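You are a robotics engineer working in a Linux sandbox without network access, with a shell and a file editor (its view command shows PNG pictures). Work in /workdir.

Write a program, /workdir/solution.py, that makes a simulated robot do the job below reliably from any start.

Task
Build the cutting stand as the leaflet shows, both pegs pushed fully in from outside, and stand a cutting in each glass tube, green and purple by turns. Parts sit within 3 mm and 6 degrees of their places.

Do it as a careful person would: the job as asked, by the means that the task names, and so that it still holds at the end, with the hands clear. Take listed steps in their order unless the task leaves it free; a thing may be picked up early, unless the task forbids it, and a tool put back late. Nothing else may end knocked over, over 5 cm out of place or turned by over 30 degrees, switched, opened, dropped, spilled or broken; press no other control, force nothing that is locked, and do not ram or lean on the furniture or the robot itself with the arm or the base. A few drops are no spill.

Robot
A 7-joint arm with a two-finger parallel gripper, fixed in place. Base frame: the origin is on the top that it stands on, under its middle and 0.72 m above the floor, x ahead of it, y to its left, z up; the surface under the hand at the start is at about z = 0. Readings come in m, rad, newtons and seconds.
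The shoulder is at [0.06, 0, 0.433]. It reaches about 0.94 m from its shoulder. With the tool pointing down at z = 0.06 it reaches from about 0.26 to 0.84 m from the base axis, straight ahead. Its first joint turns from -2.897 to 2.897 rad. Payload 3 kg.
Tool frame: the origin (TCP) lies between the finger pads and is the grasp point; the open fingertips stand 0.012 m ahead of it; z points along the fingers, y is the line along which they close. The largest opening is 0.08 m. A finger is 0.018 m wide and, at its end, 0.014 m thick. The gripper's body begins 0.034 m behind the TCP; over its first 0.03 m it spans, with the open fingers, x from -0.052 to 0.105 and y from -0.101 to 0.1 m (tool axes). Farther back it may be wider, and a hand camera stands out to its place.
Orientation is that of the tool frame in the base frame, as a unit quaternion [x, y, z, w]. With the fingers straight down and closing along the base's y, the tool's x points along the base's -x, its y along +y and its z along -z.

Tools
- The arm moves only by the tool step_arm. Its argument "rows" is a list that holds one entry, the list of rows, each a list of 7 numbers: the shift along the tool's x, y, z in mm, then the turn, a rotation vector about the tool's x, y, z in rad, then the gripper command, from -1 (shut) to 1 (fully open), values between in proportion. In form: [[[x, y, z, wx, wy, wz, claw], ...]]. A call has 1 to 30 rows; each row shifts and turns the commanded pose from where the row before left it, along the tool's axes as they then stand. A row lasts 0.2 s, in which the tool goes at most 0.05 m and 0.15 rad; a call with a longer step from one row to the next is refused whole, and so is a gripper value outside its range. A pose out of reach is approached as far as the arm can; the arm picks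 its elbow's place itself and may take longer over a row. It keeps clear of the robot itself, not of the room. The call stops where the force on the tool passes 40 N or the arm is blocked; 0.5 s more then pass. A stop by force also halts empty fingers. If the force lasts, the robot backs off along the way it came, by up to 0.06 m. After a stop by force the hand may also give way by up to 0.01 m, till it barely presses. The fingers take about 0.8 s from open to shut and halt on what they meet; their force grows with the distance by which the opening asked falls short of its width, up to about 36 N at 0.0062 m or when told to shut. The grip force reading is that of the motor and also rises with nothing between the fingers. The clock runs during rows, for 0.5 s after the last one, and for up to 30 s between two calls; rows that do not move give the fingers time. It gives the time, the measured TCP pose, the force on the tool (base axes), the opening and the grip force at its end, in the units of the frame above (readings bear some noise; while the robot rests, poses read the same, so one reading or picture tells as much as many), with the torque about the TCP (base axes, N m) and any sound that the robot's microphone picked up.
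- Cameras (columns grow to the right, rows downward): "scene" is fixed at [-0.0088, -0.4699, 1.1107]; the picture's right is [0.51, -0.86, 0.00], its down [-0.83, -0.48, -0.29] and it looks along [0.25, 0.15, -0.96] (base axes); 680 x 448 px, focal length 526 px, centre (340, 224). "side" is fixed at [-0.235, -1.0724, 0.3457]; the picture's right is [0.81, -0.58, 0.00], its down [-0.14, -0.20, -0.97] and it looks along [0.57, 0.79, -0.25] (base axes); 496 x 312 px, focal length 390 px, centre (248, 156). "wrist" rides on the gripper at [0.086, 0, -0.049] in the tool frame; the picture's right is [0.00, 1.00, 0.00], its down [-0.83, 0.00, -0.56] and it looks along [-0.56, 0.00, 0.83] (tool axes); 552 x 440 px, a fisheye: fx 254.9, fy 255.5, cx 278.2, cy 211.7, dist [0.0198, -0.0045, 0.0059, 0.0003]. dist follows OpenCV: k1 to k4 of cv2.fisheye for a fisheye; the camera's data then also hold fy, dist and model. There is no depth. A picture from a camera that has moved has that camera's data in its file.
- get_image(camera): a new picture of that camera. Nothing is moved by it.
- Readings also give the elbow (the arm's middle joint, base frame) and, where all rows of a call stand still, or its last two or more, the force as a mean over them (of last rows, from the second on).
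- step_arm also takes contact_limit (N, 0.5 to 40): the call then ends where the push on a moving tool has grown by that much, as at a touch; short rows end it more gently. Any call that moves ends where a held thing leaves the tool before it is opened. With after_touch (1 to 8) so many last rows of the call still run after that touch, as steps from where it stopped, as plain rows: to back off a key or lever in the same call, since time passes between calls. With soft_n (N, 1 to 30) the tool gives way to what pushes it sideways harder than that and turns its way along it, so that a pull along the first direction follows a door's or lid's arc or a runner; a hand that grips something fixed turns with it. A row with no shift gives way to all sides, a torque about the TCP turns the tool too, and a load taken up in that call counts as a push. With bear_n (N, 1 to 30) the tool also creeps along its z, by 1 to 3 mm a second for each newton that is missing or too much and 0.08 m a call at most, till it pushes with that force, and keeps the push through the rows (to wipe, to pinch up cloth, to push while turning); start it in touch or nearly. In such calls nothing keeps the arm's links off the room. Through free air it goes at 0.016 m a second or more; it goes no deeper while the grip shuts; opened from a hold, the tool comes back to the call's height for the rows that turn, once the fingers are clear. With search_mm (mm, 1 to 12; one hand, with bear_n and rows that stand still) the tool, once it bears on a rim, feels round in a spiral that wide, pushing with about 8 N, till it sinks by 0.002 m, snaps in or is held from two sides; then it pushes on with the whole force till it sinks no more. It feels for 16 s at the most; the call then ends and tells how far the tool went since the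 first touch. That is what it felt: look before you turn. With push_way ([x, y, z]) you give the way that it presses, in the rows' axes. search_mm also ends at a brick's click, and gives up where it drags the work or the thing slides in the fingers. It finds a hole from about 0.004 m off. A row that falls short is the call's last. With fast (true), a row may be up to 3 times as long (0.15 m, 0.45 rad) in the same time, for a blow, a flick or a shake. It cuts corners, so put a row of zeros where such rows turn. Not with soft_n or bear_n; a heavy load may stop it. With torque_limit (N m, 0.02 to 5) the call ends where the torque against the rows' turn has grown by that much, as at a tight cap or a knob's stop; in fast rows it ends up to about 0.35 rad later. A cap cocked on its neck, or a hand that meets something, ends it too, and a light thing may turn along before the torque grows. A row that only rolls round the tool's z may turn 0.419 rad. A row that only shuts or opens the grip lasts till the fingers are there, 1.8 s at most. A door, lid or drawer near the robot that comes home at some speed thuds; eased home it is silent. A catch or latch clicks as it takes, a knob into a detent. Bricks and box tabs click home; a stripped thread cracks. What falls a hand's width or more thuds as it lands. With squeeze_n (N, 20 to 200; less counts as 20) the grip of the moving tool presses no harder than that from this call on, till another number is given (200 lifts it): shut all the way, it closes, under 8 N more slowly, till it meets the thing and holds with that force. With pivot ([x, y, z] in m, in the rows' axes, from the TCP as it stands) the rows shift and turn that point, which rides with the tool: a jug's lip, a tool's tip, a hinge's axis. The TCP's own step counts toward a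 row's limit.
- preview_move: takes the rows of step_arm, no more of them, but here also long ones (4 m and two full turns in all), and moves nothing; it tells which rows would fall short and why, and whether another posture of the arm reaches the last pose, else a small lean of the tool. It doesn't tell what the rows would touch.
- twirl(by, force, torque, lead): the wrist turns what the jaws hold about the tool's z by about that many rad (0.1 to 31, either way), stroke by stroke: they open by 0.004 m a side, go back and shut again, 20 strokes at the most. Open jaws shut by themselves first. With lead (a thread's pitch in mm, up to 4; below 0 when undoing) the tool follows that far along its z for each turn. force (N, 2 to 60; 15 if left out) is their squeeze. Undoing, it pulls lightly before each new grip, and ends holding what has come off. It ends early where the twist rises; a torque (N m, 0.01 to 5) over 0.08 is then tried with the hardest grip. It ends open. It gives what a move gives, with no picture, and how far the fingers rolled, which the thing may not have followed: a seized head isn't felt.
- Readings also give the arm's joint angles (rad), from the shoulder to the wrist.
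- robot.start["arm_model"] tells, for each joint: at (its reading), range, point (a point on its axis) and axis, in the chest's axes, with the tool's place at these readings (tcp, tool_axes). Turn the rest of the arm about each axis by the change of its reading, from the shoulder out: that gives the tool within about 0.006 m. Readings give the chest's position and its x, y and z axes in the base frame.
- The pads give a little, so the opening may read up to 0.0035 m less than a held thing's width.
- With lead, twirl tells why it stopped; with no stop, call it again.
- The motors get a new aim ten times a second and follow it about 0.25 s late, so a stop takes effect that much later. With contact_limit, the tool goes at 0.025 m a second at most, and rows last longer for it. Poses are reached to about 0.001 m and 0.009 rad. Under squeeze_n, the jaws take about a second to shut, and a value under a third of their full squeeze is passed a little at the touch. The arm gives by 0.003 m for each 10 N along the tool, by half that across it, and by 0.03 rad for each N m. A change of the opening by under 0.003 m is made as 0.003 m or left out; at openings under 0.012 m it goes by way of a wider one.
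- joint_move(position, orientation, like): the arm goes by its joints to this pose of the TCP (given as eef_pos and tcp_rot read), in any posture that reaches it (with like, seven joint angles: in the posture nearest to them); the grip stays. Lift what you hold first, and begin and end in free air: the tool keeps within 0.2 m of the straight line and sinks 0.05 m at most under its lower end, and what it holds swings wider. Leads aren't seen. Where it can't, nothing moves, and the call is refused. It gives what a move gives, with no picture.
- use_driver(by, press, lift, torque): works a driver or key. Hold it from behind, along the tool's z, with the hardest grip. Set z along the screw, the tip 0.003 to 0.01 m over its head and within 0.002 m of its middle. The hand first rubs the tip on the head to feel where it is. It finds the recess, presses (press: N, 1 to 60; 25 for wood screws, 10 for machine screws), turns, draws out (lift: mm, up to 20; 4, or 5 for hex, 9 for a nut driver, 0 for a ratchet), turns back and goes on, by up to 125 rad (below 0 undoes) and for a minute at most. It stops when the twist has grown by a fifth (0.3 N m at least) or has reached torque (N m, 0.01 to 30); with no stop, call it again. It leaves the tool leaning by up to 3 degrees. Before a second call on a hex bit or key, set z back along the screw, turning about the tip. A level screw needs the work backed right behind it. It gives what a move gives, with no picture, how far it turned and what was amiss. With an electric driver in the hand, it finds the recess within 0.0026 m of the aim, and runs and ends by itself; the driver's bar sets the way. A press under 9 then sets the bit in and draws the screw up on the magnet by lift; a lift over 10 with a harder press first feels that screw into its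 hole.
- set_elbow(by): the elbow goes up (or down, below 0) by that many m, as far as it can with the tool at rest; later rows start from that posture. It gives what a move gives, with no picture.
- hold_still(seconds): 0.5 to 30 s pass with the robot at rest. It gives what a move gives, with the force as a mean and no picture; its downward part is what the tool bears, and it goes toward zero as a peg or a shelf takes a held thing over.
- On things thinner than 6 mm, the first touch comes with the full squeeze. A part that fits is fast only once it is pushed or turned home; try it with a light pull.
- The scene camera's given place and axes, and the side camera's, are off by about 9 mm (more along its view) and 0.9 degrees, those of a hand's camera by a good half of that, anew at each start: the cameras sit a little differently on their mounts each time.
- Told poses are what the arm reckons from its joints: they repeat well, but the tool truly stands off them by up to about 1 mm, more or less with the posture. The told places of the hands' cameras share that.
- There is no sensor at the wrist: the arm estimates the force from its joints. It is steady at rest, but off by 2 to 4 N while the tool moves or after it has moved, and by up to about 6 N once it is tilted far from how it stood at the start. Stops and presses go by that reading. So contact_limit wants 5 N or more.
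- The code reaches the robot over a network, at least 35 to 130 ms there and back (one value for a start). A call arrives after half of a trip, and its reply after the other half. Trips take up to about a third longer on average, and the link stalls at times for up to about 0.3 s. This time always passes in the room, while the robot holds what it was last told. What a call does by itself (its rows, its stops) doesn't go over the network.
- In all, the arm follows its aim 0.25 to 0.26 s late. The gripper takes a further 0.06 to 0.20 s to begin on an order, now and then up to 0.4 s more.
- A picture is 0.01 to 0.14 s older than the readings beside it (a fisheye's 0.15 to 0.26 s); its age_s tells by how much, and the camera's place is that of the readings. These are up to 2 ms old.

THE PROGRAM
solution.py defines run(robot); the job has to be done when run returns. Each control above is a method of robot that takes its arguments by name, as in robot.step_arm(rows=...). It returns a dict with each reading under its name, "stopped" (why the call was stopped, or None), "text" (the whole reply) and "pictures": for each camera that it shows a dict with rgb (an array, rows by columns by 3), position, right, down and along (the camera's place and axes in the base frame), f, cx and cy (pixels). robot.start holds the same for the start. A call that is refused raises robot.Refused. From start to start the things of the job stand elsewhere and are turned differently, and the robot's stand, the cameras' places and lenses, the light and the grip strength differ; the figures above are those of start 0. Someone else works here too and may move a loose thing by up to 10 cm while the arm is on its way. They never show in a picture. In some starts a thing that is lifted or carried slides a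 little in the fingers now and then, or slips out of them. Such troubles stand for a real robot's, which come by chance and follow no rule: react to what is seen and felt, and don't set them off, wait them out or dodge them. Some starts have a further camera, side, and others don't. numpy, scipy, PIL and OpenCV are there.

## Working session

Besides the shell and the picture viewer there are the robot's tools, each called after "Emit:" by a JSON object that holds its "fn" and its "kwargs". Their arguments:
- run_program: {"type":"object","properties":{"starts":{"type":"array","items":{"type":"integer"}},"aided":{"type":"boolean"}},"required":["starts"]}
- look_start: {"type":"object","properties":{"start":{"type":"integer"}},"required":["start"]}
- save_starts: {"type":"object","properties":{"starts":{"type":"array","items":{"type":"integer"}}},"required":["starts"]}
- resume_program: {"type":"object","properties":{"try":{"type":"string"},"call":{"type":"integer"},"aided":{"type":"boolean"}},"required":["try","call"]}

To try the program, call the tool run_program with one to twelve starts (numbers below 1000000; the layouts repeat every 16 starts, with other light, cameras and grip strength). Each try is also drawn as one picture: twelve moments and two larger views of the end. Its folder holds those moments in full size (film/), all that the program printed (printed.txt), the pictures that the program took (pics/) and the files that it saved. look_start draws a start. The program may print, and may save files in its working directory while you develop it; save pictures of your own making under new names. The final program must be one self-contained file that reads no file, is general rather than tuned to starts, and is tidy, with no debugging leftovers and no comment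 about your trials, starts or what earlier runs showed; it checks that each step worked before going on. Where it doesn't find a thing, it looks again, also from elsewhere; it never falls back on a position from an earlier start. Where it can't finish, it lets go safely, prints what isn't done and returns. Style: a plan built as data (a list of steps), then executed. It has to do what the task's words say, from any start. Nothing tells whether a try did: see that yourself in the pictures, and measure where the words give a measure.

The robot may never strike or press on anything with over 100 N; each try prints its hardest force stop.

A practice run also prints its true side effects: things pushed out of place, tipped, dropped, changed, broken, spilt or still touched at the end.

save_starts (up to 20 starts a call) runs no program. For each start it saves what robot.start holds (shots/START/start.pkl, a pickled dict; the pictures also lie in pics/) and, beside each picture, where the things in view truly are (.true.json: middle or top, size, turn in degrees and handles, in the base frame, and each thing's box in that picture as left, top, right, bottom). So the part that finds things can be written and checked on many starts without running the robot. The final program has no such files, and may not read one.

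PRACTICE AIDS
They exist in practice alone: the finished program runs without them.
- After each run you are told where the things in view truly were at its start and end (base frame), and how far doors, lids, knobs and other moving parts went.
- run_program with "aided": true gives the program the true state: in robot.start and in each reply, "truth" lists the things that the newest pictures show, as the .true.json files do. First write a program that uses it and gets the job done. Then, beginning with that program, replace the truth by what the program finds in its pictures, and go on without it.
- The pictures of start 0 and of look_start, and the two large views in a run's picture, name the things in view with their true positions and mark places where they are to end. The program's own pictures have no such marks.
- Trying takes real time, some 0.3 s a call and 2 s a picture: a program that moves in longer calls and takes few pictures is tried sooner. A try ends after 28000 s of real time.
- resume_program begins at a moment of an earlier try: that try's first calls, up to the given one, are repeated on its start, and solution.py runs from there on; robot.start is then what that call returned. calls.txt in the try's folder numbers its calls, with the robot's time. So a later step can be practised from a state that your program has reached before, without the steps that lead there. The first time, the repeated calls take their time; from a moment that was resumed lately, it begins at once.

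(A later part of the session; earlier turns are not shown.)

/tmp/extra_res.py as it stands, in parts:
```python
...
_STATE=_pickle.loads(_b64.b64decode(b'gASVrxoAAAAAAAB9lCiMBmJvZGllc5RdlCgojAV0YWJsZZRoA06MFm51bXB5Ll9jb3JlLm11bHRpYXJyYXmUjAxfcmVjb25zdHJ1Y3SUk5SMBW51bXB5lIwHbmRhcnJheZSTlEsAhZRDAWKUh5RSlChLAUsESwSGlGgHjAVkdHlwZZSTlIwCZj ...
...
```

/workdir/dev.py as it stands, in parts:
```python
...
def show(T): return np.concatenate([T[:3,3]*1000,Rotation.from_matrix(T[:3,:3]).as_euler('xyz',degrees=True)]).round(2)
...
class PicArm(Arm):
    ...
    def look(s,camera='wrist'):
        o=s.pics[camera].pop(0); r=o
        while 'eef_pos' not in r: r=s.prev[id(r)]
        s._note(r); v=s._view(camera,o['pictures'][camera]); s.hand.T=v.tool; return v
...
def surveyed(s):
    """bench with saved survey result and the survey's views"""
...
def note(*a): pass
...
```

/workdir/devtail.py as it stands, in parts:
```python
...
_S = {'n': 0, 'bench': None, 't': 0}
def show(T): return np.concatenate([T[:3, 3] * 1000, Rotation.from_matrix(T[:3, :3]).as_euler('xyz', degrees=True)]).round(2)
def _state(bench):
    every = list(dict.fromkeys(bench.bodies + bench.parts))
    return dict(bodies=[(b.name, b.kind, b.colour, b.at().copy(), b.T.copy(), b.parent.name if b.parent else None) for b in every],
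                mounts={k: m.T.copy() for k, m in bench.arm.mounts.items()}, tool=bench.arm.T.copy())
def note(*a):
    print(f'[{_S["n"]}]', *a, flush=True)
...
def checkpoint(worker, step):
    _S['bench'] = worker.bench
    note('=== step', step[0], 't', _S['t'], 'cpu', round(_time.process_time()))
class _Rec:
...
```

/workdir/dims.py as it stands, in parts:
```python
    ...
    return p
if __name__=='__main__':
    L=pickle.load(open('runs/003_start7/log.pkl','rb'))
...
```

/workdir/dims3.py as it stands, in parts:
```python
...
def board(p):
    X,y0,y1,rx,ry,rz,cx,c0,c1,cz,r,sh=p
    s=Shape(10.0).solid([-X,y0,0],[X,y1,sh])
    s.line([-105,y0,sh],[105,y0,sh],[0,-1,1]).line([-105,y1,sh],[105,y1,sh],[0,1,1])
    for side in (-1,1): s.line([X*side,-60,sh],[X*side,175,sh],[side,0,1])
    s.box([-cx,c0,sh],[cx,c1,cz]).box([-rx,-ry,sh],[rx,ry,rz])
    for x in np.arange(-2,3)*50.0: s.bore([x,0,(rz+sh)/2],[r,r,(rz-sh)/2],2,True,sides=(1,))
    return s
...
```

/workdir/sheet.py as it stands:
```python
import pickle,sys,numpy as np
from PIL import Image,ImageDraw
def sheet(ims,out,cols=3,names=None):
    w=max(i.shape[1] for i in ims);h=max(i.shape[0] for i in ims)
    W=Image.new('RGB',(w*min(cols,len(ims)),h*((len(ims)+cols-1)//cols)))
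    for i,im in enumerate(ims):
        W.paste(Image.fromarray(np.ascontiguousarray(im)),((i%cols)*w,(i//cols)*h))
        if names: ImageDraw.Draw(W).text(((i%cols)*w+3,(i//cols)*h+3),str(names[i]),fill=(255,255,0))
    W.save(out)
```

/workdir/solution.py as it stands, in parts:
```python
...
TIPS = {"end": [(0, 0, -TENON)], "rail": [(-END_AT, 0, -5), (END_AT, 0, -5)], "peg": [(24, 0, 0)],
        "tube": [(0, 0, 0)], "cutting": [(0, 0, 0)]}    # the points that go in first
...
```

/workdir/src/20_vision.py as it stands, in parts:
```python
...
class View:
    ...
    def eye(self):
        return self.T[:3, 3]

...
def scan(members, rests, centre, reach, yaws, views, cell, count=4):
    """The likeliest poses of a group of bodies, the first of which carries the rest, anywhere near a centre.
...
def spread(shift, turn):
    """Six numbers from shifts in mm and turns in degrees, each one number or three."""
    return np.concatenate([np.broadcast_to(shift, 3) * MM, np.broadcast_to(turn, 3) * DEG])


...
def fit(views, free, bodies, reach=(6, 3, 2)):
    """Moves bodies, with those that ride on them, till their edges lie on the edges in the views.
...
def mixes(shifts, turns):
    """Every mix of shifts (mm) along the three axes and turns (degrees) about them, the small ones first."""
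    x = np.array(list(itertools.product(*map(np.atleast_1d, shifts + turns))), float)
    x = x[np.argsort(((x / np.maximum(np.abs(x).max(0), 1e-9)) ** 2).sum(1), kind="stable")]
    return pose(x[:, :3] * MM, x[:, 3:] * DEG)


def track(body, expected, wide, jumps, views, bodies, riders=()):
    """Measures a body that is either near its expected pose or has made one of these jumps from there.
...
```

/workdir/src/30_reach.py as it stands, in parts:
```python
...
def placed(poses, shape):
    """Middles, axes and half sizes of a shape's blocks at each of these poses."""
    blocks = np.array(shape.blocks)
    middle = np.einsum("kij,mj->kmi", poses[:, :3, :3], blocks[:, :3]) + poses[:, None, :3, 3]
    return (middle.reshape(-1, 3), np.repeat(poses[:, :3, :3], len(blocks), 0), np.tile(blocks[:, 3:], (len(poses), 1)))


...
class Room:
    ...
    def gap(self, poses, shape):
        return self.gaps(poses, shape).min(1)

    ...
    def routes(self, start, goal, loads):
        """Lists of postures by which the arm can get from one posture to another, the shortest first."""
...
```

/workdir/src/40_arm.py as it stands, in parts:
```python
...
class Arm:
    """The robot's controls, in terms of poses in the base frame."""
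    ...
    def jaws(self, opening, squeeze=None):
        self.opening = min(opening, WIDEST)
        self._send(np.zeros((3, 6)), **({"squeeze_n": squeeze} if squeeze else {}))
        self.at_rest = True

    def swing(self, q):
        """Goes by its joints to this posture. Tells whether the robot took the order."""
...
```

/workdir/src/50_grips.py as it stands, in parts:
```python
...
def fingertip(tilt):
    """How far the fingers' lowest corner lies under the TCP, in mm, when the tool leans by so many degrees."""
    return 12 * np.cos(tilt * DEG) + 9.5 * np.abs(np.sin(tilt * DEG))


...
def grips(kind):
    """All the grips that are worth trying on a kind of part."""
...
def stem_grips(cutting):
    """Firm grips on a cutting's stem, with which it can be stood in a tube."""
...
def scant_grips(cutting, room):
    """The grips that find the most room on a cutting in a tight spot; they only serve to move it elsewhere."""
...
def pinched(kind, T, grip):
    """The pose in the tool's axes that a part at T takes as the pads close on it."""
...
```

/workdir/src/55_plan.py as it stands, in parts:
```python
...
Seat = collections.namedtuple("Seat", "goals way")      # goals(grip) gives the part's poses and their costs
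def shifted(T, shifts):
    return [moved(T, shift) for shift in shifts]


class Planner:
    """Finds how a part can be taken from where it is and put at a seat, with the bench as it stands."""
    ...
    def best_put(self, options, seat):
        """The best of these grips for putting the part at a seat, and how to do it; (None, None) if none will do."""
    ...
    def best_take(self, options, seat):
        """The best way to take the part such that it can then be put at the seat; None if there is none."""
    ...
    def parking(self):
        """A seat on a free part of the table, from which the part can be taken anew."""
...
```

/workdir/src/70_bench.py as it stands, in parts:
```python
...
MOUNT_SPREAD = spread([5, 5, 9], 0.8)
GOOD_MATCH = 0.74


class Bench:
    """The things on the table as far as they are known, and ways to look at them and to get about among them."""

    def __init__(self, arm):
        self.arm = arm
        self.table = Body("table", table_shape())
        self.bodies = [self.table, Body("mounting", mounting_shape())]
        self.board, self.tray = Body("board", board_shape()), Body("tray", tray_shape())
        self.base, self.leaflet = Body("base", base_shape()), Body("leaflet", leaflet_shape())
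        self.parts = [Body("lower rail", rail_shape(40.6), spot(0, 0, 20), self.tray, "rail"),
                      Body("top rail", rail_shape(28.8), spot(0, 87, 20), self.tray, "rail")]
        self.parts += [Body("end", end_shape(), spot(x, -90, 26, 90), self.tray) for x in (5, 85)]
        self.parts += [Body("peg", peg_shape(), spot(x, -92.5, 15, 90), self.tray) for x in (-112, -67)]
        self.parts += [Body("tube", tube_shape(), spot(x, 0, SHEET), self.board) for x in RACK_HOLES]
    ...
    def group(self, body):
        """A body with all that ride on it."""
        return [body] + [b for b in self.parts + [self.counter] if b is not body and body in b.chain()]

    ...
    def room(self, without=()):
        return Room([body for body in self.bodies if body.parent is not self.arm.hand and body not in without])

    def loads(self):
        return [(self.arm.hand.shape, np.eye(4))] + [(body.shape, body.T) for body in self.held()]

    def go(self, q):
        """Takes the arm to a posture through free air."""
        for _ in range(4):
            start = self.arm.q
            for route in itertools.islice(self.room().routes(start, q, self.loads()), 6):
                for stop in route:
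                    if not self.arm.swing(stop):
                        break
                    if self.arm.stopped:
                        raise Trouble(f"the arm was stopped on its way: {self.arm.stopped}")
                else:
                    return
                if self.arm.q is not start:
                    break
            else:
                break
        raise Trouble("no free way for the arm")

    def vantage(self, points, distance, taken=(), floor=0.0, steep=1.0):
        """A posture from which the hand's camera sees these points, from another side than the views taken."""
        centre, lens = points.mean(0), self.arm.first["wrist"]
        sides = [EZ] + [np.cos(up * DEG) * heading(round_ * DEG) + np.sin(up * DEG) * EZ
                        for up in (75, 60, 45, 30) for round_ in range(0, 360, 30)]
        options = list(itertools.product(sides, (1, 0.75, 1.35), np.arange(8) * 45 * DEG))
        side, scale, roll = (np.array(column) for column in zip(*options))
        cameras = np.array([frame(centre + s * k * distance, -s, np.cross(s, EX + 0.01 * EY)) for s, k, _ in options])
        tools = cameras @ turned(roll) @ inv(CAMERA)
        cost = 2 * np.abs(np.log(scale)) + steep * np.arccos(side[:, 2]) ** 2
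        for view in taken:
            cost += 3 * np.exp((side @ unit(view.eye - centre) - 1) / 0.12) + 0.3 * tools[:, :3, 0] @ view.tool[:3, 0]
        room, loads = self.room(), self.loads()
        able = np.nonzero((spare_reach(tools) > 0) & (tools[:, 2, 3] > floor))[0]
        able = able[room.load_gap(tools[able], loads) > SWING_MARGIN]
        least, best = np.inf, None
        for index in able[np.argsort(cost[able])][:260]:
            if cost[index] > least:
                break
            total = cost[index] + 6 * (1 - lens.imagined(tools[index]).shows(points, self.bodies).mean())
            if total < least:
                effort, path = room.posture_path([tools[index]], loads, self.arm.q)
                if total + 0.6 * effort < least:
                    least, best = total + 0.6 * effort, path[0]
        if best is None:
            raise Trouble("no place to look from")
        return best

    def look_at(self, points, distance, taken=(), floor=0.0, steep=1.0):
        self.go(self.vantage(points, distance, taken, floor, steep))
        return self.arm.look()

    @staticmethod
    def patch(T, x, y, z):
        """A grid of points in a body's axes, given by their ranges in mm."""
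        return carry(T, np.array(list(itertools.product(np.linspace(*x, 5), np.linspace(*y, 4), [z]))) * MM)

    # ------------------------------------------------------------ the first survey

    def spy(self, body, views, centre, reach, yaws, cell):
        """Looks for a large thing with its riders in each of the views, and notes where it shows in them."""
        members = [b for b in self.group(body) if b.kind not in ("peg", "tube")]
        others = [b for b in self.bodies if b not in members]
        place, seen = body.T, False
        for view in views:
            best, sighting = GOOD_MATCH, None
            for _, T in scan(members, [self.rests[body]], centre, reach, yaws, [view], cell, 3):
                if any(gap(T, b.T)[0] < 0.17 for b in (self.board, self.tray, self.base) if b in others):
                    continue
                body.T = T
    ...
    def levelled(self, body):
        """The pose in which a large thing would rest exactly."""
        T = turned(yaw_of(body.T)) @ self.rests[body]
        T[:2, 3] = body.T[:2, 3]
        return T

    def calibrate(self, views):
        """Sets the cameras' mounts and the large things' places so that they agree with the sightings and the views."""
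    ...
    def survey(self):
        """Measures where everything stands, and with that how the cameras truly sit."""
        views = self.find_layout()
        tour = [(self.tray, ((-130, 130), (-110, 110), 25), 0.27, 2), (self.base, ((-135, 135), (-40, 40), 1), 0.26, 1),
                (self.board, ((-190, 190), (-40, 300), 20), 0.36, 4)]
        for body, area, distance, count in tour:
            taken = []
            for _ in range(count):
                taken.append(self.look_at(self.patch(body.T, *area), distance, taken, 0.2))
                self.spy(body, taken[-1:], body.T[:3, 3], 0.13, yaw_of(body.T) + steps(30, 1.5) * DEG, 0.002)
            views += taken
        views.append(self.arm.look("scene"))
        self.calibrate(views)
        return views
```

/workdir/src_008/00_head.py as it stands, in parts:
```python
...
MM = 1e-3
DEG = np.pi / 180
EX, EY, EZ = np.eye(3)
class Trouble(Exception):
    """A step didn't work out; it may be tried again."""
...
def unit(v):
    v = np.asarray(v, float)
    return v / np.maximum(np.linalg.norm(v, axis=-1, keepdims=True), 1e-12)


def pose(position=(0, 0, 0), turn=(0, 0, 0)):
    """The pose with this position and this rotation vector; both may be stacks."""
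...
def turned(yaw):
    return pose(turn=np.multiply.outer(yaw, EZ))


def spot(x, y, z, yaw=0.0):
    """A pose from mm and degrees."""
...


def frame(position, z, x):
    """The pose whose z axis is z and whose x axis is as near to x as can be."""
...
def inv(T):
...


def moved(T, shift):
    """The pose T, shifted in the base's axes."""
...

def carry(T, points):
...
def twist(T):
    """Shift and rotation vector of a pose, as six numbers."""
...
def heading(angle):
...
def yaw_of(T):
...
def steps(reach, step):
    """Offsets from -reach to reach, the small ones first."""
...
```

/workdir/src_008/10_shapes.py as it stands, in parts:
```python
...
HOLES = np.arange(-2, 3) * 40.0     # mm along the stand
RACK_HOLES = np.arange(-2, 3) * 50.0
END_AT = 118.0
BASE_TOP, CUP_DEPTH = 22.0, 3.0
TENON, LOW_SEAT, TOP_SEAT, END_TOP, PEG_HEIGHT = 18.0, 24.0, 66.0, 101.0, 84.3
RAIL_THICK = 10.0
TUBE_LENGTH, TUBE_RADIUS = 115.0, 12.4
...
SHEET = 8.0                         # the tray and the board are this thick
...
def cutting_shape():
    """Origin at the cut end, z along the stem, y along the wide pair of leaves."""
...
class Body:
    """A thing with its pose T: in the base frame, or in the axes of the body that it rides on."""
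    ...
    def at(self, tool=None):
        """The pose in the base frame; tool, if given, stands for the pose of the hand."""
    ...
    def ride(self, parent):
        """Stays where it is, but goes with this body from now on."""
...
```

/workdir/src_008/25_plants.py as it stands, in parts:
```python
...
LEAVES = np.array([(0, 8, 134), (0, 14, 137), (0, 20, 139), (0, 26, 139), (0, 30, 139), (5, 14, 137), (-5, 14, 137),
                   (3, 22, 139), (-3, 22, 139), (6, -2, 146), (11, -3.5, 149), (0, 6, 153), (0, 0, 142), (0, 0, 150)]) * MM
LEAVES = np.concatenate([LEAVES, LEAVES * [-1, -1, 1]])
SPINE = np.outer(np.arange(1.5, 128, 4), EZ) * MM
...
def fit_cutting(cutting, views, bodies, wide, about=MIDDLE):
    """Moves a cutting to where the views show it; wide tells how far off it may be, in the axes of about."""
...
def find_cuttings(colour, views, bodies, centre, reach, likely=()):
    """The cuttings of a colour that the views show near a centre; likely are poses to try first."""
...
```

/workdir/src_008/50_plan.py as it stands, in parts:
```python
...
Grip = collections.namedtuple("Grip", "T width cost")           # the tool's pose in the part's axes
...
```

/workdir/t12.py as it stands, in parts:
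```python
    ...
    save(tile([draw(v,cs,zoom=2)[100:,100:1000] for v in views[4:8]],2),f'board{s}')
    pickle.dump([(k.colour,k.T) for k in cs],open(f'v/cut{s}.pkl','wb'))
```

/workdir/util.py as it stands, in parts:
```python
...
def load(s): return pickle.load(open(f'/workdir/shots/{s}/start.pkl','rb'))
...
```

```bash
cd /workdir && python - <<'E'
import re
p='src/70_bench.py'; s=open(p).read()
s=s.replace('''GOOD_MATCH = 0.74

''','''GOOD_MATCH = 0.74
CUTTINGS = {"green": 3, "purple": 2}
# The ways in which a kind of part may rest on a level surface.
RESTS = {"end": [spot(0, 0, TENON), spot(0, 0, 5.9) @ pose(turn=np.pi / 2 * EY)], "rail": [spot(0, 0, RAIL_THICK / 2)],
         "peg": [spot(0, 0, 6.9)], "tube": [np.eye(4), spot(0, 0, TUBE_RADIUS) @ pose(turn=np.pi / 2 * EY)]}


def in_axes(T, wide):
    """A spread, as seen from the axes T."""
    return np.sqrt(wide.reshape(2, 3) ** 2 @ T[:3, :3] ** 2).ravel()


def middle_of(body):
    return placed(body.at()[None], body.shape)[0].mean(0)

''')
old=s[s.index('    def go(self, q):'):s.index('    def vantage(')]
new='''    def go(self, q):
        """Takes the arm to a posture through free air."""
        arm = self.arm
        for _ in range(6):
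            start = arm.q
            for route in itertools.islice(self.room().routes(start, q, self.loads()), 8):
                for stop in route:
                    if not arm.swing(stop):
                        break
                    if arm.stopped:
                        raise Trouble(f"the arm was stopped on its way: {arm.stopped}")
                else:
                    return
                if arm.q is not start:
                    break
            else:
                if not arm.glide([moved(arm.aim, 0.04 * EZ)], touch=12):
                    break
        raise Trouble("no free way for the arm")

'''
s=s.replace(old,new)
s=s.replace('''        self.calibrate(views)
        return views
''','''        self.calibrate(views)
        if self.base.T[:2, 0] @ self.base.T[:2, 3] < 0:
            self.base.T = self.base.T @ turned(np.pi)
        racked = [self.board.T @ spot(x, 115, SHEET) for x in RACK_HOLES]
        for colour, count in CUTTINGS.items():
            found = find_cuttings(colour, views[-6:-1], self.bodies, carry(self.board.T, [0, 0.13, 0.05]), 0.42, racked)[:count]
            self.parts += found + [Body(f"{colour} cutting", cutting_shape(), self.board.T, None, "cutting", colour)
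                                   for _ in range(count - len(found))]
            self.bodies += found

    # ------------------------------------------------------------ things that have moved

    def lose(self, body):
        """Notes that a thing isn't where it was thought to be."""
        body.ride(None)
        gone = self.group(body)
        self.bodies = [other for other in self.bodies if other not in gone]

    def twin(self, body):
        """Whether a body stands in the place of another one of its kind."""
        return any(other.kind == body.kind and other is not body and np.linalg.norm(middle_of(other) - middle_of(body)) < 0.012
                   for other in self.bodies)

    def spy_part(self, part, views, centre, reach):
        """Looks for a rigid part in the views; tells whether it was found."""
        last, bodies = part.T, self.bodies + [part]
        rests = [moved(rest, level * MM * EZ) for rest in RESTS[part.kind] for level in (0, SHEET, 15, BASE_TOP)]
        yaws = np.arange(0, 360, 3 if part.kind == "rail" else 7.5) * DEG
        best, place = GOOD_MATCH - 0.12, None
        for T in [last] + [T for _, T in scan([part], rests, centre, reach, yaws, views, reach / 90, 12)]:
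            part.T = T
            match = fit(views, [(part, T, in_axes(T, spread([3, 3, 4], 5)))], bodies, (6, 4, 3, 2, 2))[part]
            quality = match.share * match.count / (match.count + 0.06 * len(part.shape.points) + 2)
            note("  candidate", part.name, round(quality, 2), match, show(part.T))  # dev
            if quality > best and not self.twin(part):
                best, place = quality, part.T
        part.T = last if place is None else place
        return place is not None

    def spy_cutting(self, cutting, views, centre, reach):
        """Looks for a cutting in the views; tells whether it was found."""
        last = cutting.T
        for found in find_cuttings(cutting.colour, views, self.bodies, centre, reach + 0.09, [last]):
            cutting.T = found.T
            if not self.twin(cutting):
                return True
        cutting.T = last
        return False

    def search(self, body):
        """Looks for a lost thing where it was last, and then farther and farther from there; tells whether it was found."""
        last = middle_of(body) * [1, 1, 0]
        areas = [(last, 0.15), (last, 0.3)] + [(last + 0.33 * heading(angle * DEG), 0.2) for angle in range(0, 360, 60)]
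        for centre, reach in areas:
            views, area = [], self.patch(pose(centre), (-800 * reach, 800 * reach), (-800 * reach, 800 * reach), 20)
            try:
                for _ in range(4 if body.kind == "cutting" else 2):
                    views.append(self.look_at(area, 0.14 + 0.8 * reach, views, 0.2))
            except Trouble:
                continue
            if body is self.base:
                found = self.spy(body, views, centre, reach, yaw_of(body.T) + steps(88, 2) * DEG, 0.003)
            else:
                found = (self.spy_cutting if body.kind == "cutting" else self.spy_part)(body, views, centre, reach)
            note("search", body.name, found, show(body.T))  # dev
            if found:
                self.bodies += self.group(body)
                return True
        return False
''')
open(p,'w').write(s)
E
cat > src/75_work.py <<'E'


# ---------------------------------------------------------------- handling the parts

PLACED = spread([2, 2, 1.2], [0.25, 0.25, 1])           # the stand, as a close picture may show it
RESTING = spread([3, 3, 1], [0.7, 0.7, 4])              # a loose part, likewise
IN_HAND = spread([0.35, 0.3, 0.35], 0.3)                # a held part, in the tool's axes
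PLAY = {"end": spread([0.4, 0.4, 0.2], [0.3, 0.6, 1]), "rail": spread([0.4, 0.4, 0.2], [0.5, 0.1, 0.15]),
        "peg": spread([2, 0.4, 0.4], [4, 2, 2]), "tube": spread([0.6, 0.6, 0.5], [0.5, 0.5, 1])}
# How things may have moved since the last look: a loose part, the stand, a part in the fingers.
NUDGES = mixes([steps(12, 2), steps(12, 2), 0], [0, 0, steps(8, 2)])
SHOVES = mixes([steps(20, 1), steps(5, 1), 0], [0, 0, steps(1.5, 0.5)])
SLIDES = mixes([steps(6, 1.5), 0, steps(6, 1.5)], [0, steps(12, 0.5), 0])
# Pushed along its length, the stand leans on its loose ends before it slides.
LEANS = np.concatenate([shove @ (np.eye(4) + np.multiply.outer(steps(0.08, 0.01), np.outer([1, 0, 0, 0], [0, 0, 1, 0])))
                        for shove in mixes([steps(12, 1), steps(2, 1), 0], [0, 0, steps(0.5, 0.5)])])
SQUEEZE = {"tube": 25, "cutting": 20}                   # N; other parts get the full grip


class Handler:
    """Takes parts, keeps track of them in the hand and lets them go."""

    def __init__(self, bench):
        self.bench, self.arm, self.base = bench, bench.arm, bench.base
        self.homes = {}         # where each part on the stand belongs, in the base's axes
        self.part = None        # the part in the hand ...
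        self.grip = None        # ... the grip on it ...
        self.anchor = None      # ... and where it should be in the tool's axes
        self.stand = None       # the stand's pose in the last picture, with its lean
        self.way_out = []       # poses of the tool that lead back to free air
        self.missed = []        # things to be searched for

    def lose(self, body, why):
        if body is self.part:
            self.part = None
        self.homes.pop(body, None)
        self.bench.lose(body)
        self.missed.append(body)
        return Trouble(f"the {body.name} {why}")

    def holding(self):
        return self.arm.squeeze > 5 and abs(self.arm.width + 0.001 - self.grip.width) < 0.0035

    def check_hold(self):
        if self.part and not self.holding():
            raise self.lose(self.part, "slipped out of the fingers")

    def glide(self, corners, touch=12):
        arrived = self.arm.glide(corners, touch=touch, rest=True)
        self.check_hold()
        return arrived

    def leave(self):
        """Takes the hand back to free air."""
        way, self.way_out = self.way_out, []
        for T in way:
            if not any(self.glide([T], touch) for touch in (10, 20)):
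                raise Trouble("the hand is caught")

    # ------------------------------------------------------------ looking

    def recognise(self, part, views):
        """Measures where a loose part rests."""
        T, bodies = part.at(), self.bench.bodies
        if part.kind == "cutting":
            match = fit_cutting(part, views, bodies, spread([2, 2, 3], [1.5, 1.5, 10]))
        else:
            upright = inv(pose(T[:3, 3])) @ T
            match, _ = track(part, part.T, in_axes(T, RESTING), inv(upright) @ NUDGES @ upright, views, bodies)
        note("recognise", part.name, match, show(inv(T) @ part.at()))  # dev
        if match.share < 0.5 or match.count < 4:
            raise self.lose(part, "isn't where it was")

    def examine(self, part):
        """Measures a loose part closely, from two sides."""
        views = []
        for _ in range(2):
            views.append(self.bench.look_at(self.bench.outline(part), 0.2, views, steep=0.5))
        self.recognise(part, views)

    def measure_held(self, view):
        part, bodies = self.part, self.bench.bodies
        if part.kind == "cutting":
            wide = spread([1, 0.4, 2], [0.7, 3, 8])
            pads = frame(self.grip.T[2, 3] * EZ, EZ, np.cross(part.T[1, :3], EZ))
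            match = fit_cutting(part, [view, self.arm.look("scene")], bodies, wide, pads)
        else:
            match, slid = track(part, self.anchor, in_axes(part.T, IN_HAND), inv(part.T) @ SLIDES @ part.T, [view], bodies)
            if slid:
                self.anchor = part.T
        note("    held", round(match.share, 2), match.count, show(part.T @ self.grip.T))  # dev

    def measure(self, jumps=SHOVES):
        """Looks, and measures the part in the hand and the stand with what is on it. Gives the stand's match."""
        view, bench, base = self.arm.look(), self.bench, self.base
        self.check_hold()
        if self.part:
            self.measure_held(view)
        riders = [(body, home, PLAY[body.kind]) for body, home in self.homes.items() if body.kind in PLAY]
        match, jumped = track(base, bench.levelled(base), PLACED, jumps, [view], bench.bodies, riders)
        self.stand, (x, y, _, position) = base.T, base.T[:3].T
        base.T = frame(position, np.cross(x, y), x)
        note("    stand", round(match.share, 2), match.count, jumped, show(base.T), "lean", round(x @ self.stand[:3, 2] / DEG, 1))  # dev
        return match

    def find_stand(self):
        """Makes sure that the stand is where it's thought to be."""
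        T, match = self.base.T, self.measure()
        if match.share < 0.55 and match.count >= 15:
            self.base.T = T
            raise self.lose(self.base, "isn't where it was")

    # ------------------------------------------------------------ taking and letting go

    def come(self, q, opening):
        """Takes the empty hand to a posture, and sets its opening."""
        if opening < self.arm.opening:
            self.arm.jaws(opening)
        self.bench.go(q)
        if opening > self.arm.opening:
            self.arm.jaws(opening)

    def fetch(self, take):
        arm, part, grip = self.arm, take.part, take.grip
        planned = part.at() @ grip.T
        self.come(take.q, grip.opening)
        self.recognise(part, [arm.look()])
        tool = part.at() @ grip.T
        if part.kind in ("tube", "cutting"):
            tool = moved(planned, carry(part.at(), grip.T[2, 3] * EZ) - carry(planned @ inv(grip.T), grip.T[2, 3] * EZ))
        distance, angle = gap(planned, tool)
        if distance > 0.005 or angle > 6 * DEG:
            raise Trouble(f"the {part.name} has moved")
        self.way_out = shifted(tool, take.approach[::-1])
        self.glide(shifted(tool, take.approach + [0 * EZ]), 10)
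        if gap(arm.T, tool)[0] > 0.003:
            raise self.lose(part, "couldn't be reached")
        arm.jaws(0, SQUEEZE.get(part.kind, 200))
        self.grip = grip
        note("width", arm.width, "squeeze", arm.squeeze, "off", show(inv(tool) @ arm.T))  # dev
        if not self.holding():
            arm.jaws(grip.opening)
            raise self.lose(part, "wasn't caught")
        self.anchor = pinched(part.kind, inv(arm.T) @ part.at(), grip)
        self.part, part.parent, part.T = part, arm.hand, self.anchor
        self.way_out = shifted(arm.aim, take.lift)
        self.leave()

    def plan_put(self, seat):
        """How to put the held part at a seat; None if it can't be done with this grip."""
        return Planner(self.bench, self.part).best_put([self.grip._replace(T=inv(self.part.T))], seat)[1]

    def release(self, retreat, parent=None):
        part, self.part = self.part, None
        part.ride(parent)
        self.arm.jaws(self.grip.opening)
        self.way_out = shifted(self.arm.aim, retreat)

    def park(self):
        """Puts the held part down on the table."""
        part, put = self.part, self.plan_put(Planner(self.bench, self.part).parking())
        if put is None:
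            raise Trouble(f"no place to put the {part.name} down")
        self.bench.go(put.q)
        self.check_hold()
        self.measure_held(self.arm.look())
        tool = put.goal @ inv(part.T)
        self.way_out = shifted(tool, put.way)
        self.glide(shifted(tool, put.way + [0 * EZ]), 7)
        self.release(put.retreat)
        self.leave()
        self.lose(part, "was put down")

    def tidy_up(self):
        """Takes the hand to free air, and finds what has been lost."""
        self.check_hold()
        self.leave()
        while self.missed:
            self.bench.search(self.missed.pop())

    def choose(self, parts, seat):
        """The best take of one of these parts, and whether it leads to the seat or only to a better place to take it from."""
        for purpose in ("seat", "parking", "rescue"):
            takes = []
            for part in parts:
                planner = Planner(self.bench, part)
                if part.kind != "cutting":
                    options = grips(part.kind)
                else:
                    options = scant_grips(part, planner.room) if purpose == "rescue" else stem_grips(part)
                takes.append(planner.best_take(options, seat if purpose == "seat" else planner.parking()))
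            if any(takes):
                return min(filter(None, takes), key=lambda take: take.cost), purpose == "seat"
        raise Trouble(f"no way to take the {parts[0].name}")

    def bring(self, name, seat):
        """Gets a part of this name into the hand, and gives the way to put it at the seat."""
        bench, examined = self.bench, []
        for _ in range(6):
            self.tidy_up()
            if self.part:
                put = self.plan_put(seat) if self.part.name == name else None
                if put:
                    return put
                self.park()
                continue
            loose = [part for part in bench.parts if part.name == name and part not in self.homes]
            known = [part for part in loose if part in bench.bodies]
            if not known and not bench.search(loose[0]):
                raise Trouble(f"the {name} is nowhere to be seen")
            take, direct = self.choose(known or loose[:1], seat)
            note("take", take.part.name, direct, round(take.cost, 1), show(take.grip.T))  # dev
            if take.part.kind == "cutting" and take.part not in examined:
                examined.append(take.part)
                self.examine(take.part)
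                continue
            self.fetch(take)
            examined.clear()
            if not direct:
                self.park()
        raise Trouble(f"the {name} can't be brought to its place")
E
cat > src/80_job.py <<'E'


# ---------------------------------------------------------------- building the stand

# How a kind of part is fed into a hole, in mm: how far before the mouth it's lined up, how far past the mouth it's
# then sent, how far past it must get to count as in, and by how much one try after another is set off.
Feed = collections.namedtuple("Feed", "hover plunge passed stride")
FEEDS = {"peg": Feed(5, 11, 3.5, 0.9), "cutting": Feed(12, 19.5, 10, 3.5)}
SNUG_FEED = Feed(5, 5.5, 2.5, 0.65)
PECKS = [np.zeros(2)] * 2 + [ring * heading(2 * np.pi * k / count)[:2] for ring, count in ((1, 6), (2, 8), (3, 8))
                             for k in np.arange(count).reshape(2, -1).T.ravel()]
PEG_OUT = 1.2 * MM      # a peg that stands out farther is pressed again


def posed(goal, tips, shifts):
    """The goal, shifted and turned so that each of its tips is off by its shift."""
    points = carry(goal, tips)
    span = points[-1] - points[0]
    turn = np.cross(span, shifts[-1] - shifts[0]) / max(span @ span, 1e-9)
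    return pose(points.mean(0) + shifts.mean(0), turn) @ pose(-points.mean(0)) @ goal


def seat_of(step, kind, base):
    """The poses in which a part fills a step's place, and the way there, in the base frame."""
    if kind == "peg":
        turns = pose(turn=np.outer(np.arange(4) * np.pi / 2, EX))
    else:
        turns = turned(np.arange(0, 360, 15 if kind == "tube" else 180) * DEG)

    def rigid(grip):
        return base @ step.place @ turns, np.zeros(len(turns))

    def dropped(grip):
        """A cutting is let go with the fingers over the tube's rim, and best with its wide leaves across the stand."""
        low = grip.T[2, 3] / MM - fingertip(np.arccos(-grip.T[2, 2]) / DEG)
        ups, yaws = (a.ravel() for a in np.meshgrid(max(TUBE_LENGTH + 2 - low, 0) + np.array([0, 25]),
                                                    np.arange(24) * 15 * DEG - np.arctan2(-grip.T[0, 1], grip.T[1, 1])))
        return base @ step.place @ pose(np.outer(ups * MM, EZ), np.outer(yaws, EZ)), ups / 40 + 1.5 * np.sin(yaws) ** 2

    return Seat(dropped if kind == "cutting" else rigid, list(np.array(step.way) * MM @ base[:3, :3].T))


@functools.lru_cache(None)
def pushes():
    """Poses of the shut hand, in a peg's axes, in which a fingertip lies against its head."""
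    found, fingers = [], np.array(list(itertools.product((-9.5, 9.5), (-14, 14), [12]))) * MM
    for yaw, tilt in itertools.product(range(0, 360, 90), range(0, 61, 15)):
        T = pose(turn=-tilt * DEG * EY) @ frame((0, 0, 0), -EZ, heading(yaw * DEG))
        corners = carry(T, fingers)
        front = corners[np.argmax(corners[:, 0])] * [1, 0, 1]
        found.append(Grip(moved(T, np.array([-16, 0, -3.5 if tilt == 0 else 0]) * MM - front), 0.0, 0.0, 0.0))
    return found


class Builder(Handler):
    """The actions that the plan is made of."""

    def __init__(self, bench):
        super().__init__(bench)
        self.fumbles = 0        # how often the part in the hand has failed to go in

    def survey(self, step):
        self.bench.survey()

    def occupant(self, step):
        """The part that has been put at a step's place, if any."""
        return next((part for part, home in self.homes.items()
                     if part.name == step.part and np.linalg.norm((home - step.place)[:3, 3]) < 0.015), None)

    def depths(self, goal, axis):
        """How far the held part's tips are from where they'd be at a goal: along an axis, and across it."""
        tips = np.array(TIPS[self.part.kind]) * MM
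        off = carry(inv(self.stand) @ self.part.at(), tips) - carry(goal, tips)
        return off @ axis, np.linalg.norm(np.cross(off, axis), axis=1)

    def tool_for(self, goal):
        """The tool's pose that has the held part at a goal in the base's axes."""
        return self.base.T @ goal @ inv(self.part.T)

    def feed(self, goal, axis, mouth):
        """Gets the held part's tips into the holes whose mouths lie so far (mm) along an axis from its goal."""
        kind = self.part.kind
        feed, tips = FEEDS.get(kind, SNUG_FEED), np.array(TIPS[kind]) * MM
        across = np.array([v for v in np.eye(3) if abs(v @ axis) < 0.5])
        jumps, entered = LEANS if kind == "peg" else SHOVES, np.zeros(len(tips), bool)
        for peck in PECKS:
            aside = np.outer(~entered, feed.stride * peck @ across)
            before = posed(goal, tips, MM * (aside + np.outer(mouth + np.where(entered, -feed.plunge, feed.hover), axis)))
            inside = posed(goal, tips, MM * (aside + (mouth - feed.plunge) * axis))
            for _ in range(3):
                self.glide([self.tool_for(before)], 10)
                self.measure(jumps)
                note("  before", mouth, peck, np.array(self.depths(before, axis)).T.ravel() / MM)  # dev
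                if self.depths(before, axis)[1].max() < 1.3 * feed.stride * MM:
                    break
            self.glide([self.tool_for(before), self.tool_for(inside)], 7)
            self.measure(jumps)
            note("  inside", np.array(self.depths(inside, axis)).T.ravel() / MM, self.arm.force)  # dev
            entered = self.depths(goal, axis)[0] < (mouth - feed.passed) * MM
            if entered.all():
                return
        raise Trouble(f"the {self.part.name} doesn't go in")

    def install(self, step):
        """Puts a part in its place, unless one sits there already."""
        self.tidy_up()
        if self.occupant(step):
            self.inspect(self.occupant(step), step)
            return
        if self.part and self.fumbles > 1:
            self.park()
        self.fumbles *= self.part is not None
        kind = next(part.kind for part in self.bench.parts if part.name == step.part)
        if self.base not in self.bench.bodies and not self.bench.search(self.base):
            raise Trouble("the stand is nowhere to be seen")
        put = self.bring(step.part, seat_of(step, kind, self.base.T))
        part, goal, way = self.part, inv(self.base.T) @ put.goal, np.array(step.way) * MM
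        self.bench.go(put.q)
        self.find_stand()
        self.fumbles += 1
        self.way_out = [self.tool_for(moved(goal, shift)) for shift in way[::-1]]
        self.glide(self.way_out[::-1], 10)
        axis = unit(way[-1])
        raised = (goal - step.place)[:3, 3] @ axis / MM
        for mouth in [step.mouths[0] - raised] + step.mouths[1:]:
            self.feed(goal, axis, mouth)
        self.release(put.retreat, self.base)
        self.homes[part] = moved(goal, -raised * MM * axis)
        self.leave()
        self.inspect(part, step)

    def sight(self, part, axis):
        """Measures a part on the stand, which may stand out along an axis; gives its match."""
        home, bench, views = self.homes[part], self.bench, []
        for _ in range(3):
            if views or part.kind == "cutting":
                bench.go(bench.vantage(bench.outline(part), 0.2, views, steep=0.3))
            self.find_stand()
            views.append(self.view)
            if part.kind == "cutting":
                match = fit_cutting(part, views, bench.bodies, spread([4, 4, 6], [4, 4, 30]))
            else:
                part.T, outs = home, inv(home) @ pose(np.outer(np.arange(25) * MM, axis)) @ home
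                match, _ = track(part, home, PLAY[part.kind], outs, views, bench.bodies)
            note("  sight", part.name, match, show(inv(home) @ part.T))  # dev
            if match.share > 0.55 and match.count >= 10 and len(views) > (part.kind == "cutting"):
                return
        raise self.lose(part, "doesn't show on the stand")

    def inspect(self, part, step):
        """Makes sure that a part sits in its place."""
        axis = unit(step.way[-1])
        self.sight(part, axis)
        tips = np.array(TIPS[part.kind]) * MM
        off = carry(part.T, tips) - carry(self.homes[part], tips)
        if part.kind == "peg":
            self.homes[part] = moved(self.homes[part], (off @ axis) * axis)
        elif part.kind == "cutting":
            mouth = carry(part.T, (TUBE_LENGTH - 2) * MM * EZ) - step.place[:3, 3]
            if np.linalg.norm(mouth[:2]) > (TUBE_RADIUS + 2) * MM or off[0] @ axis > 0.04:
                raise self.lose(part, "isn't in its tube")
        elif np.linalg.norm(off, axis=1).max() > 2.2 * MM:
            del self.homes[part]
            raise Trouble(f"the {part.name} doesn't sit right")

    def press(self, step):
        """Pushes a peg fully in with a fingertip."""
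        self.tidy_up()
        peg, axis, way = self.occupant(step), unit(step.way[-1]), np.array(step.way) * MM
        if peg is None:
            raise Trouble("there is no peg to press")
        for beyond in (6, 8, 10, None):
            self.homes[peg] = step.place @ pose(turn=np.round(twist(inv(step.place) @ peg.T)[3] / (np.pi / 2)) * np.pi / 2 * EX)
            self.sight(peg, axis)
            out = (peg.T - step.place)[:3, 3] @ axis
            note("  peg out", out / MM)  # dev
            if out < PEG_OUT:
                return
            self.homes[peg] = moved(self.homes[peg], out * axis)
            seat = Seat(lambda grip: ([self.base.T @ step.place], [0.0]), list(way @ self.base.T[:3, :3].T))
            push, put = Planner(self.bench, peg).best_put(pushes(), seat)
            if put is None or beyond is None:
                break
            self.come(put.q, 0.0)
            self.find_stand()
            tools = [self.base.T @ moved(step.place, shift) @ push.T for shift in [*way, -beyond * MM * axis]]
            self.way_out = tools[-2::-1]
            self.glide(tools, 10)
            self.leave()
        raise Trouble("the peg doesn't go fully in")
E
python - <<'E'
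p='/workdir/src/75_work.py'; s=open(p).read()
s=s.replace('''        self.stand = None       # the stand's pose in the last picture, with its lean
''','''        self.view = None        # the last picture of the stand ...
        self.stand = None       # ... and its pose in it, with its lean
''')
s=s.replace('''        self.stand, (x, y, _, position) = base.T, base.T[:3].T
''','''        self.view, self.stand, (x, y, _, position) = view, base.T, base.T[:3].T
''')
open(p,'w').write(s)
p='/workdir/src/70_bench.py'; s=open(p).read()
s=s.replace('''    # ------------------------------------------------------------ the first survey''','''    @staticmethod
    def outline(body):
        """Points on and just over a body."""
        corners = np.array(list(itertools.product((-1, 1), repeat=3)))
        points = np.concatenate([block[:3] + corners * (block[3:] + MM) for block in body.shape.blocks])
        if body.kind == "cutting":
            points = np.concatenate([SPINE[::2], LEAVES[::4]])
        return carry(body.at(), points)

    # ------------------------------------------------------------ the first survey''')
open(p,'w').write(s)
E
cat > src/90_run.py <<'E'


# ---------------------------------------------------------------- the plan

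# A step: what it's called, its action, the part, the part's place in the base's axes, the way there as shifts in mm,
# and how far before its place the part meets the mouth of a hole (the last 4 mm are checked like a hole of their own).
Step = collections.namedtuple("Step", "text action part place way mouths", defaults=[None] * 4)
PEG_TILT = spot(24, 0, 0) @ pose(turn=3 * DEG * EY) @ spot(-24, 0, 0)       # head up, as the end leans under the push
PEG_PLACES = {side: spot(side * 123.9, 0, PEG_HEIGHT, 90 + 90 * side) for side in (1, -1)}

PRESS_PEGS = [Step("peg pressed fully in", Builder.press, "peg", place, [(side * 22, 0, 35), (side * 22, 0, 0)])
              for side, place in PEG_PLACES.items()]
STAND_CUTTINGS = [Step(f"{colour} cutting in tube {tube + 1}", Builder.install, f"{colour} cutting",
                       spot(-HOLES[tube], 0, 2 - CUP_DEPTH), [(0, 0, 125)], [TUBE_LENGTH - 2, 18])
                  for tube, colour in enumerate(("green", "purple", "green", "purple", "green"))]

# The stages in their order; within a stage, a step that fails is tried again after the others.
PLAN = [
    [Step("survey of the table", Builder.survey)],
    [Step("end in the base", Builder.install, "end", spot(x, 0, 0), [(0, 0, 50)], [TENON, 4]) for x in (END_AT, -END_AT)],
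    [Step("lower rail on the ends", Builder.install, "lower rail", spot(0, 0, LOW_SEAT + 5), [(0, 0, 105)],
          [END_TOP - LOW_SEAT, TOP_SEAT - LOW_SEAT, 4])],
    [Step("top rail on the ends", Builder.install, "top rail", spot(0, 0, TOP_SEAT + 5), [(0, 0, 63)], [END_TOP - TOP_SEAT, 4])],
    [step for (side, place), press in zip(PEG_PLACES.items(), PRESS_PEGS) for step in (
        Step("peg in its end", Builder.install, "peg", place @ PEG_TILT, [(side * 34, 0, 35), (side * 34, 0, 0)], [24, 15]), press)],
    [Step(f"tube {tube + 1} in the stand", Builder.install, "tube", spot(-x, 0, -CUP_DEPTH), [(0, 0, 105)],
          [top + RAIL_THICK + CUP_DEPTH for top in (TOP_SEAT, LOW_SEAT)] + [4]) for tube, x in enumerate(HOLES)],
    STAND_CUTTINGS,
    PRESS_PEGS + STAND_CUTTINGS,
]
TRIES = 5


def work_through(stage, builder):
    """Carries out the steps of a stage; gives those that failed for good."""
    queue, failed = collections.deque((step, 1) for step in stage), []
    while queue:
        step, tries = queue.popleft()
        checkpoint(builder, step)  # dev
        try:
            step.action(builder, step)
        except (Trouble, builder.arm.robot.Refused) as trouble:
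            print(f"{step.text}: {trouble}")
            if tries < TRIES:
                queue.append((step, tries + 1))
            else:
                failed.append(step)
    return failed


def run(robot):
    builder = Builder(Bench(Arm(robot)))
    for index, stage in enumerate(PLAN):
        failed = work_through(stage, builder)
        if failed:
            undone = failed + [step for later in PLAN[index + 1:-1] for step in later]
            print("Not done: " + "; ".join(step.text for step in undone))
            break
    else:
        print("The stand is built, with a cutting in each tube.")
E
python - <<'E'
p='/workdir/devtail.py'; s=open(p).read()
s=s.replace("""def _state(bench):
    every = list(dict.fromkeys(bench.bodies + bench.parts))
    return dict(""","""def _state(bench):
    every = list(dict.fromkeys(bench.bodies + bench.parts)); w = _S.get('worker')
    return dict(known=[b in bench.bodies for b in every], homes=[(every.index(b), T) for b, T in w.homes.items()], opening=bench.arm.opening,
                grip=None if w.grip is None else tuple(w.grip), anchor=w.anchor, way_out=w.way_out, step=_S.get('step'), aim=bench.arm.aim,
                """)
s=s.replace("    _S['bench'] = worker.bench\n","    _S['bench'] = worker.bench; _S['worker'] = worker; _S['step'] = [(i, j) for i, st in enumerate(PLAN) for j, x in enumerate(st) if x is step][0]\n")
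open(p,'w').write(s)
E
cat > restore.py <<'E'
def restore(robot):
    r = robot.hold_still(seconds=0.5)
    robot.start = dict(r); robot.start['pictures'] = {c: robot.get_image(camera=c)['pictures'][c] for c in ('wrist', 'scene')}
    arm = Arm(robot); bench = Bench(arm); w = Builder(bench)
    for k, T in _STATE['mounts'].items(): arm.mounts[k].T = T
    pool = [bench.board, bench.tray, bench.base, bench.leaflet, bench.counter] + bench.parts + bench.bodies
    by = {'hand': arm.hand, 'board': bench.board, 'tray': bench.tray, 'base': bench.base, None: None}
    every = []; bench.bodies = []
    for (name, kind, col, W, T, par), known in zip(_STATE['bodies'], _STATE['known']):
        c = [b for b in pool if b.name == name]
        if c: b = c[0]; pool.remove(b)
        else: b = Body(name, cutting_shape(), kind=kind, colour=col); bench.parts.append(b)
        b.T, b.parent = T, by[par]; every.append(b)
        if known: bench.bodies.append(b)
        if par == 'hand': w.part = b
    arm.opening = _STATE['opening']; w.anchor = _STATE['anchor']; w.way_out = _STATE['way_out']
    if _STATE['grip']: w.grip = Grip(*_STATE['grip'])
    for k, T in _STATE['homes']: w.homes[every[k]] = T
    _S['bench'] = bench; _S['worker'] = w
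    return w
def carry_on(w, stages=99):
    i, j = _STATE['step']
    for stage in ([PLAN[i][j:]] + PLAN[i + 1:])[:stages]:
        if work_through(stage, w): print('FAILED'); break
def go(w): carry_on(w)
def _run(robot):
    go(restore(robot))
def truths(robot, cams=('wrist', 'scene')):
    out = {}
    for c in cams:
        for t in robot.get_image(camera=c).get('truth', []):
            out[(t['name'], tuple(t['centre']))] = t
    return list(out.values())
E
cat > t14.py <<'E'
from dev import *
def setup(s):
    b,views=surveyed(s)
    if (b.base.T[:2,0]@b.base.T[:2,3])<0: b.base.T=b.base.T@turned(np.pi)
    for col,T in pickle.load(open(f'v/cut{s}.pkl','rb'))[:]:
        if sum(p.colour==col for p in b.parts)<(3 if col=='green' else 2):
            k=Body(col+' cutting',cutting_shape(),T,kind='cutting',colour=col); b.parts.append(k); b.bodies.append(k)
    return b
tl=lambda X:round(np.degrees(np.arccos(-X[2,2])))
def dry(b,quiet=False):
    w=Builder(b)
    for step in [x for st in PLAN[:-1] for x in st if x.part]:
        t=time.time()
        if step.action is Builder.press:
            peg=w.occupant(step); way=np.array(step.way)*MM
            if not peg: continue
            push,put=Planner(b,peg).best_put(pushes(),Seat(lambda grip: ([b.base.T @ step.place], [0.0]), list(way @ b.base.T[:3, :3].T)))
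            print('   press',put and (round(put.cost,1),tl(push.T),round(yaw_of(push.T)/DEG))); continue
        loose=[p for p in b.parts if p.name==step.part and p not in w.homes]
        seat=seat_of(step,loose[0].kind,b.base.T); tag=''; put=None
        for k in range(3):
            try: r,direct=w.choose(loose,seat)
            except Trouble: r=None; break
            p=r.part
            if direct: put=Planner(b,p).best_put([r.grip],seat)[1]; break
            pl=Planner(b,p); pp=pl.best_put([r.grip],pl.parking())[1]; tag+=f'PARK({r.cost:.1f}) '; p.parent=None; p.T=pp.goal
        if not put: print('  ',step.text,tag,'NONE',round(time.time()-t,1)); p=loose[0]; p.parent=b.base; p.T=step.place; w.homes[p]=p.T; continue
        if tag or not quiet or r.cost>8: print('  ',step.text,tag,round(r.cost,1),'grip',(r.grip.T[:3,3]*1e3).round(),round(r.grip.width*1e3),'tilt',tl(p.at()@r.grip.T),tl(put.goal@r.grip.T),'cam',(put.goal@r.grip.T)[2,0].round(1),'lift',len(r.lift),'put',round(put.cost,1),show(inv(b.base.T)@put.goal)[[2,5]],round(time.time()-t,1),'s',flush=True)
        p.parent=b.base; p.put(put.goal)
        if p.kind=='cutting': p.T[2,3]=-.001
        w.homes[p]=p.T
if __name__=='__main__':
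  for s in map(int,sys.argv[1:]):
    b=setup(s); print('start',s); dry(b)
E
python t14.py 7 5
```

```text
start 7
   end in the base  0.0 grip [ 0.  0. 86.] 12 tilt 0 0 cam 0.0 lift 2 put 0.0 [-0.  0.] 0.2 s
   end in the base  1.3 grip [ 0.  0. 86.] 12 tilt 0 0 cam 0.0 lift 2 put 1.3 [0. 0.] 0.1 s
   lower rail on the ends  1.2 grip [-16.   0.   6.] 56 tilt 20 20 cam 0.3 lift 2 put 0.2 [29.  0.] 0.3 s
   top rail on the ends  0.7 grip [-16.   0.   6.] 56 tilt 20 20 cam 0.3 lift 2 put 0.1 [71.  0.] 0.2 s
   peg in its end  1.6 grip [-17.   0.   9.] 14 tilt 15 12 cam -0.2 lift 2 put 0.4 [ 85.56 180.  ] 0.1 s
   press (np.float64(0.0), 15, 0)
   peg in its end  4.9 grip [-17.   0.   9.] 14 tilt 15 18 cam -0.3 lift 2 put 3.2 [85.56  0.  ] 0.1 s
   press None
   tube 1 in the stand  2.1 grip [  0.   0. 102.] 25 tilt 30 30 cam -0.5 lift 2 put 0.2 [-3. 15.] 1.8 s
   tube 2 in the stand  2.3 grip [  0.   0. 102.] 25 tilt 0 0 cam 0.0 lift 2 put 0.2 [ -3. -90.] 1.3 s
   tube 3 in the stand  2.6 grip [  0.   0. 102.] 25 tilt 15 15 cam 0.3 lift 2 put 0.1 [  -3. -150.] 0.9 s
   tube 4 in the stand  3.8 grip [  0.   0. 102.] 25 tilt 15 15 cam 0.3 lift 2 put 0.8 [ -3. 135.] 0.7 s
   tube 5 in the stand  2.9 grip [  0.   0. 102.] 25 tilt 30 30 cam -0.5 lift 2 put 1.3 [  -3. -120.] 0.6 s
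   green cutting in tube 1  2.6 grip [ -5.   1. 112.] 5 tilt 62 60 cam 0.9 lift 2 put 1.7 [ 18.19 178.84] 1.1 s
   purple cutting in tube 2  2.6 grip [  3.   4. 112.] 5 tilt 61 60 cam 0.9 lift 2 put 1.9 [  18.19 -168.86] 0.7 s
   green cutting in tube 3  5.3 grip [  9.  -3. 102.] 5 tilt 7 75 cam -1.0 lift 2 put 3.7 [  50.93 -114.8 ] 1.0 s
   purple cutting in tube 4 PARK(4.7)  4.5 grip [ -4.   2. 111.] 5 tilt 10 75 cam -1.0 lift 2 put 3.7 [42.41 82.49] 2.5 s
   green cutting in tube 5  6.9 grip [-9.  1. 76.] 5 tilt 15 75 cam 1.0 lift 2 put 4.2 [76.93 53.34] 0.3 s
start 5
   end in the base  0.1 grip [ 0.  0. 86.] 12 tilt 15 15 cam -0.3 lift 2 put 0.1 [0. 0.] 0.2 s
   end in the base  0.4 grip [ 0.  0. 86.] 12 tilt 30 30 cam -0.5 lift 2 put 0.2 [  0. 180.] 0.1 s
   lower rail on the ends  1.3 grip [16.  0.  6.] 56 tilt 20 20 cam 0.3 lift 2 put 0.1 [ 29. 180.] 0.2 s
   top rail on the ends  0.8 grip [16.  0.  6.] 56 tilt 20 20 cam 0.3 lift 2 put 0.1 [ 71. 180.] 0.2 s
   peg in its end  1.5 grip [-17.   0.   9.] 14 tilt 15 12 cam 0.2 lift 2 put 0.3 [ 85.56 180.  ] 0.1 s
   press (np.float64(0.0), 15, 0)
   peg in its end  3.4 grip [-17.   0.   9.] 14 tilt 15 18 cam -0.3 lift 2 put 1.6 [85.56  0.  ] 0.1 s
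   press (np.float64(0.3), 0, 90)
   tube 1 in the stand  0.0 grip [  0.   0. 102.] 25 tilt 0 0 cam 0.0 lift 2 put 0.0 [ -3. -75.] 0.3 s
   tube 2 in the stand  0.1 grip [  0.   0. 102.] 25 tilt 0 0 cam 0.0 lift 2 put 0.0 [-3.  0.] 0.3 s
   tube 3 in the stand  0.3 grip [  0.   0. 102.] 25 tilt 15 15 cam -0.3 lift 2 put 0.2 [ -3. -15.] 0.2 s
   tube 4 in the stand  0.4 grip [  0.   0. 102.] 25 tilt 0 0 cam 0.0 lift 2 put 0.0 [-3. 60.] 0.2 s
   tube 5 in the stand  2.0 grip [  0.   0. 102.] 25 tilt 30 30 cam 0.5 lift 2 put 0.5 [-3. 75.] 0.2 s
   green cutting in tube 1  2.3 grip [  4.   3. 112.] 5 tilt 27 60 cam -0.9 lift 2 put 1.9 [  18.19 -171.19] 1.0 s
   purple cutting in tube 2  2.7 grip [ -3.  -4. 112.] 5 tilt 60 60 cam 0.9 lift 2 put 1.9 [18.19 -2.16] 1.0 s
   green cutting in tube 3  4.6 grip [ 10.  -3. 115.] 5 tilt 30 60 cam -0.9 lift 2 put 2.7 [  40.01 -134.9 ] 0.8 s
   purple cutting in tube 4  2.7 grip [ -4.  -3. 112.] 5 tilt 61 60 cam 0.9 lift 2 put 1.9 [18.19  5.97] 0.3 s
   green cutting in tube 5  5.5 grip [ 10.  -1. 120.] 5 tilt 18 105 cam 1.0 lift 2 put 4.3 [  27.42 -101.91] 0.3 s
```

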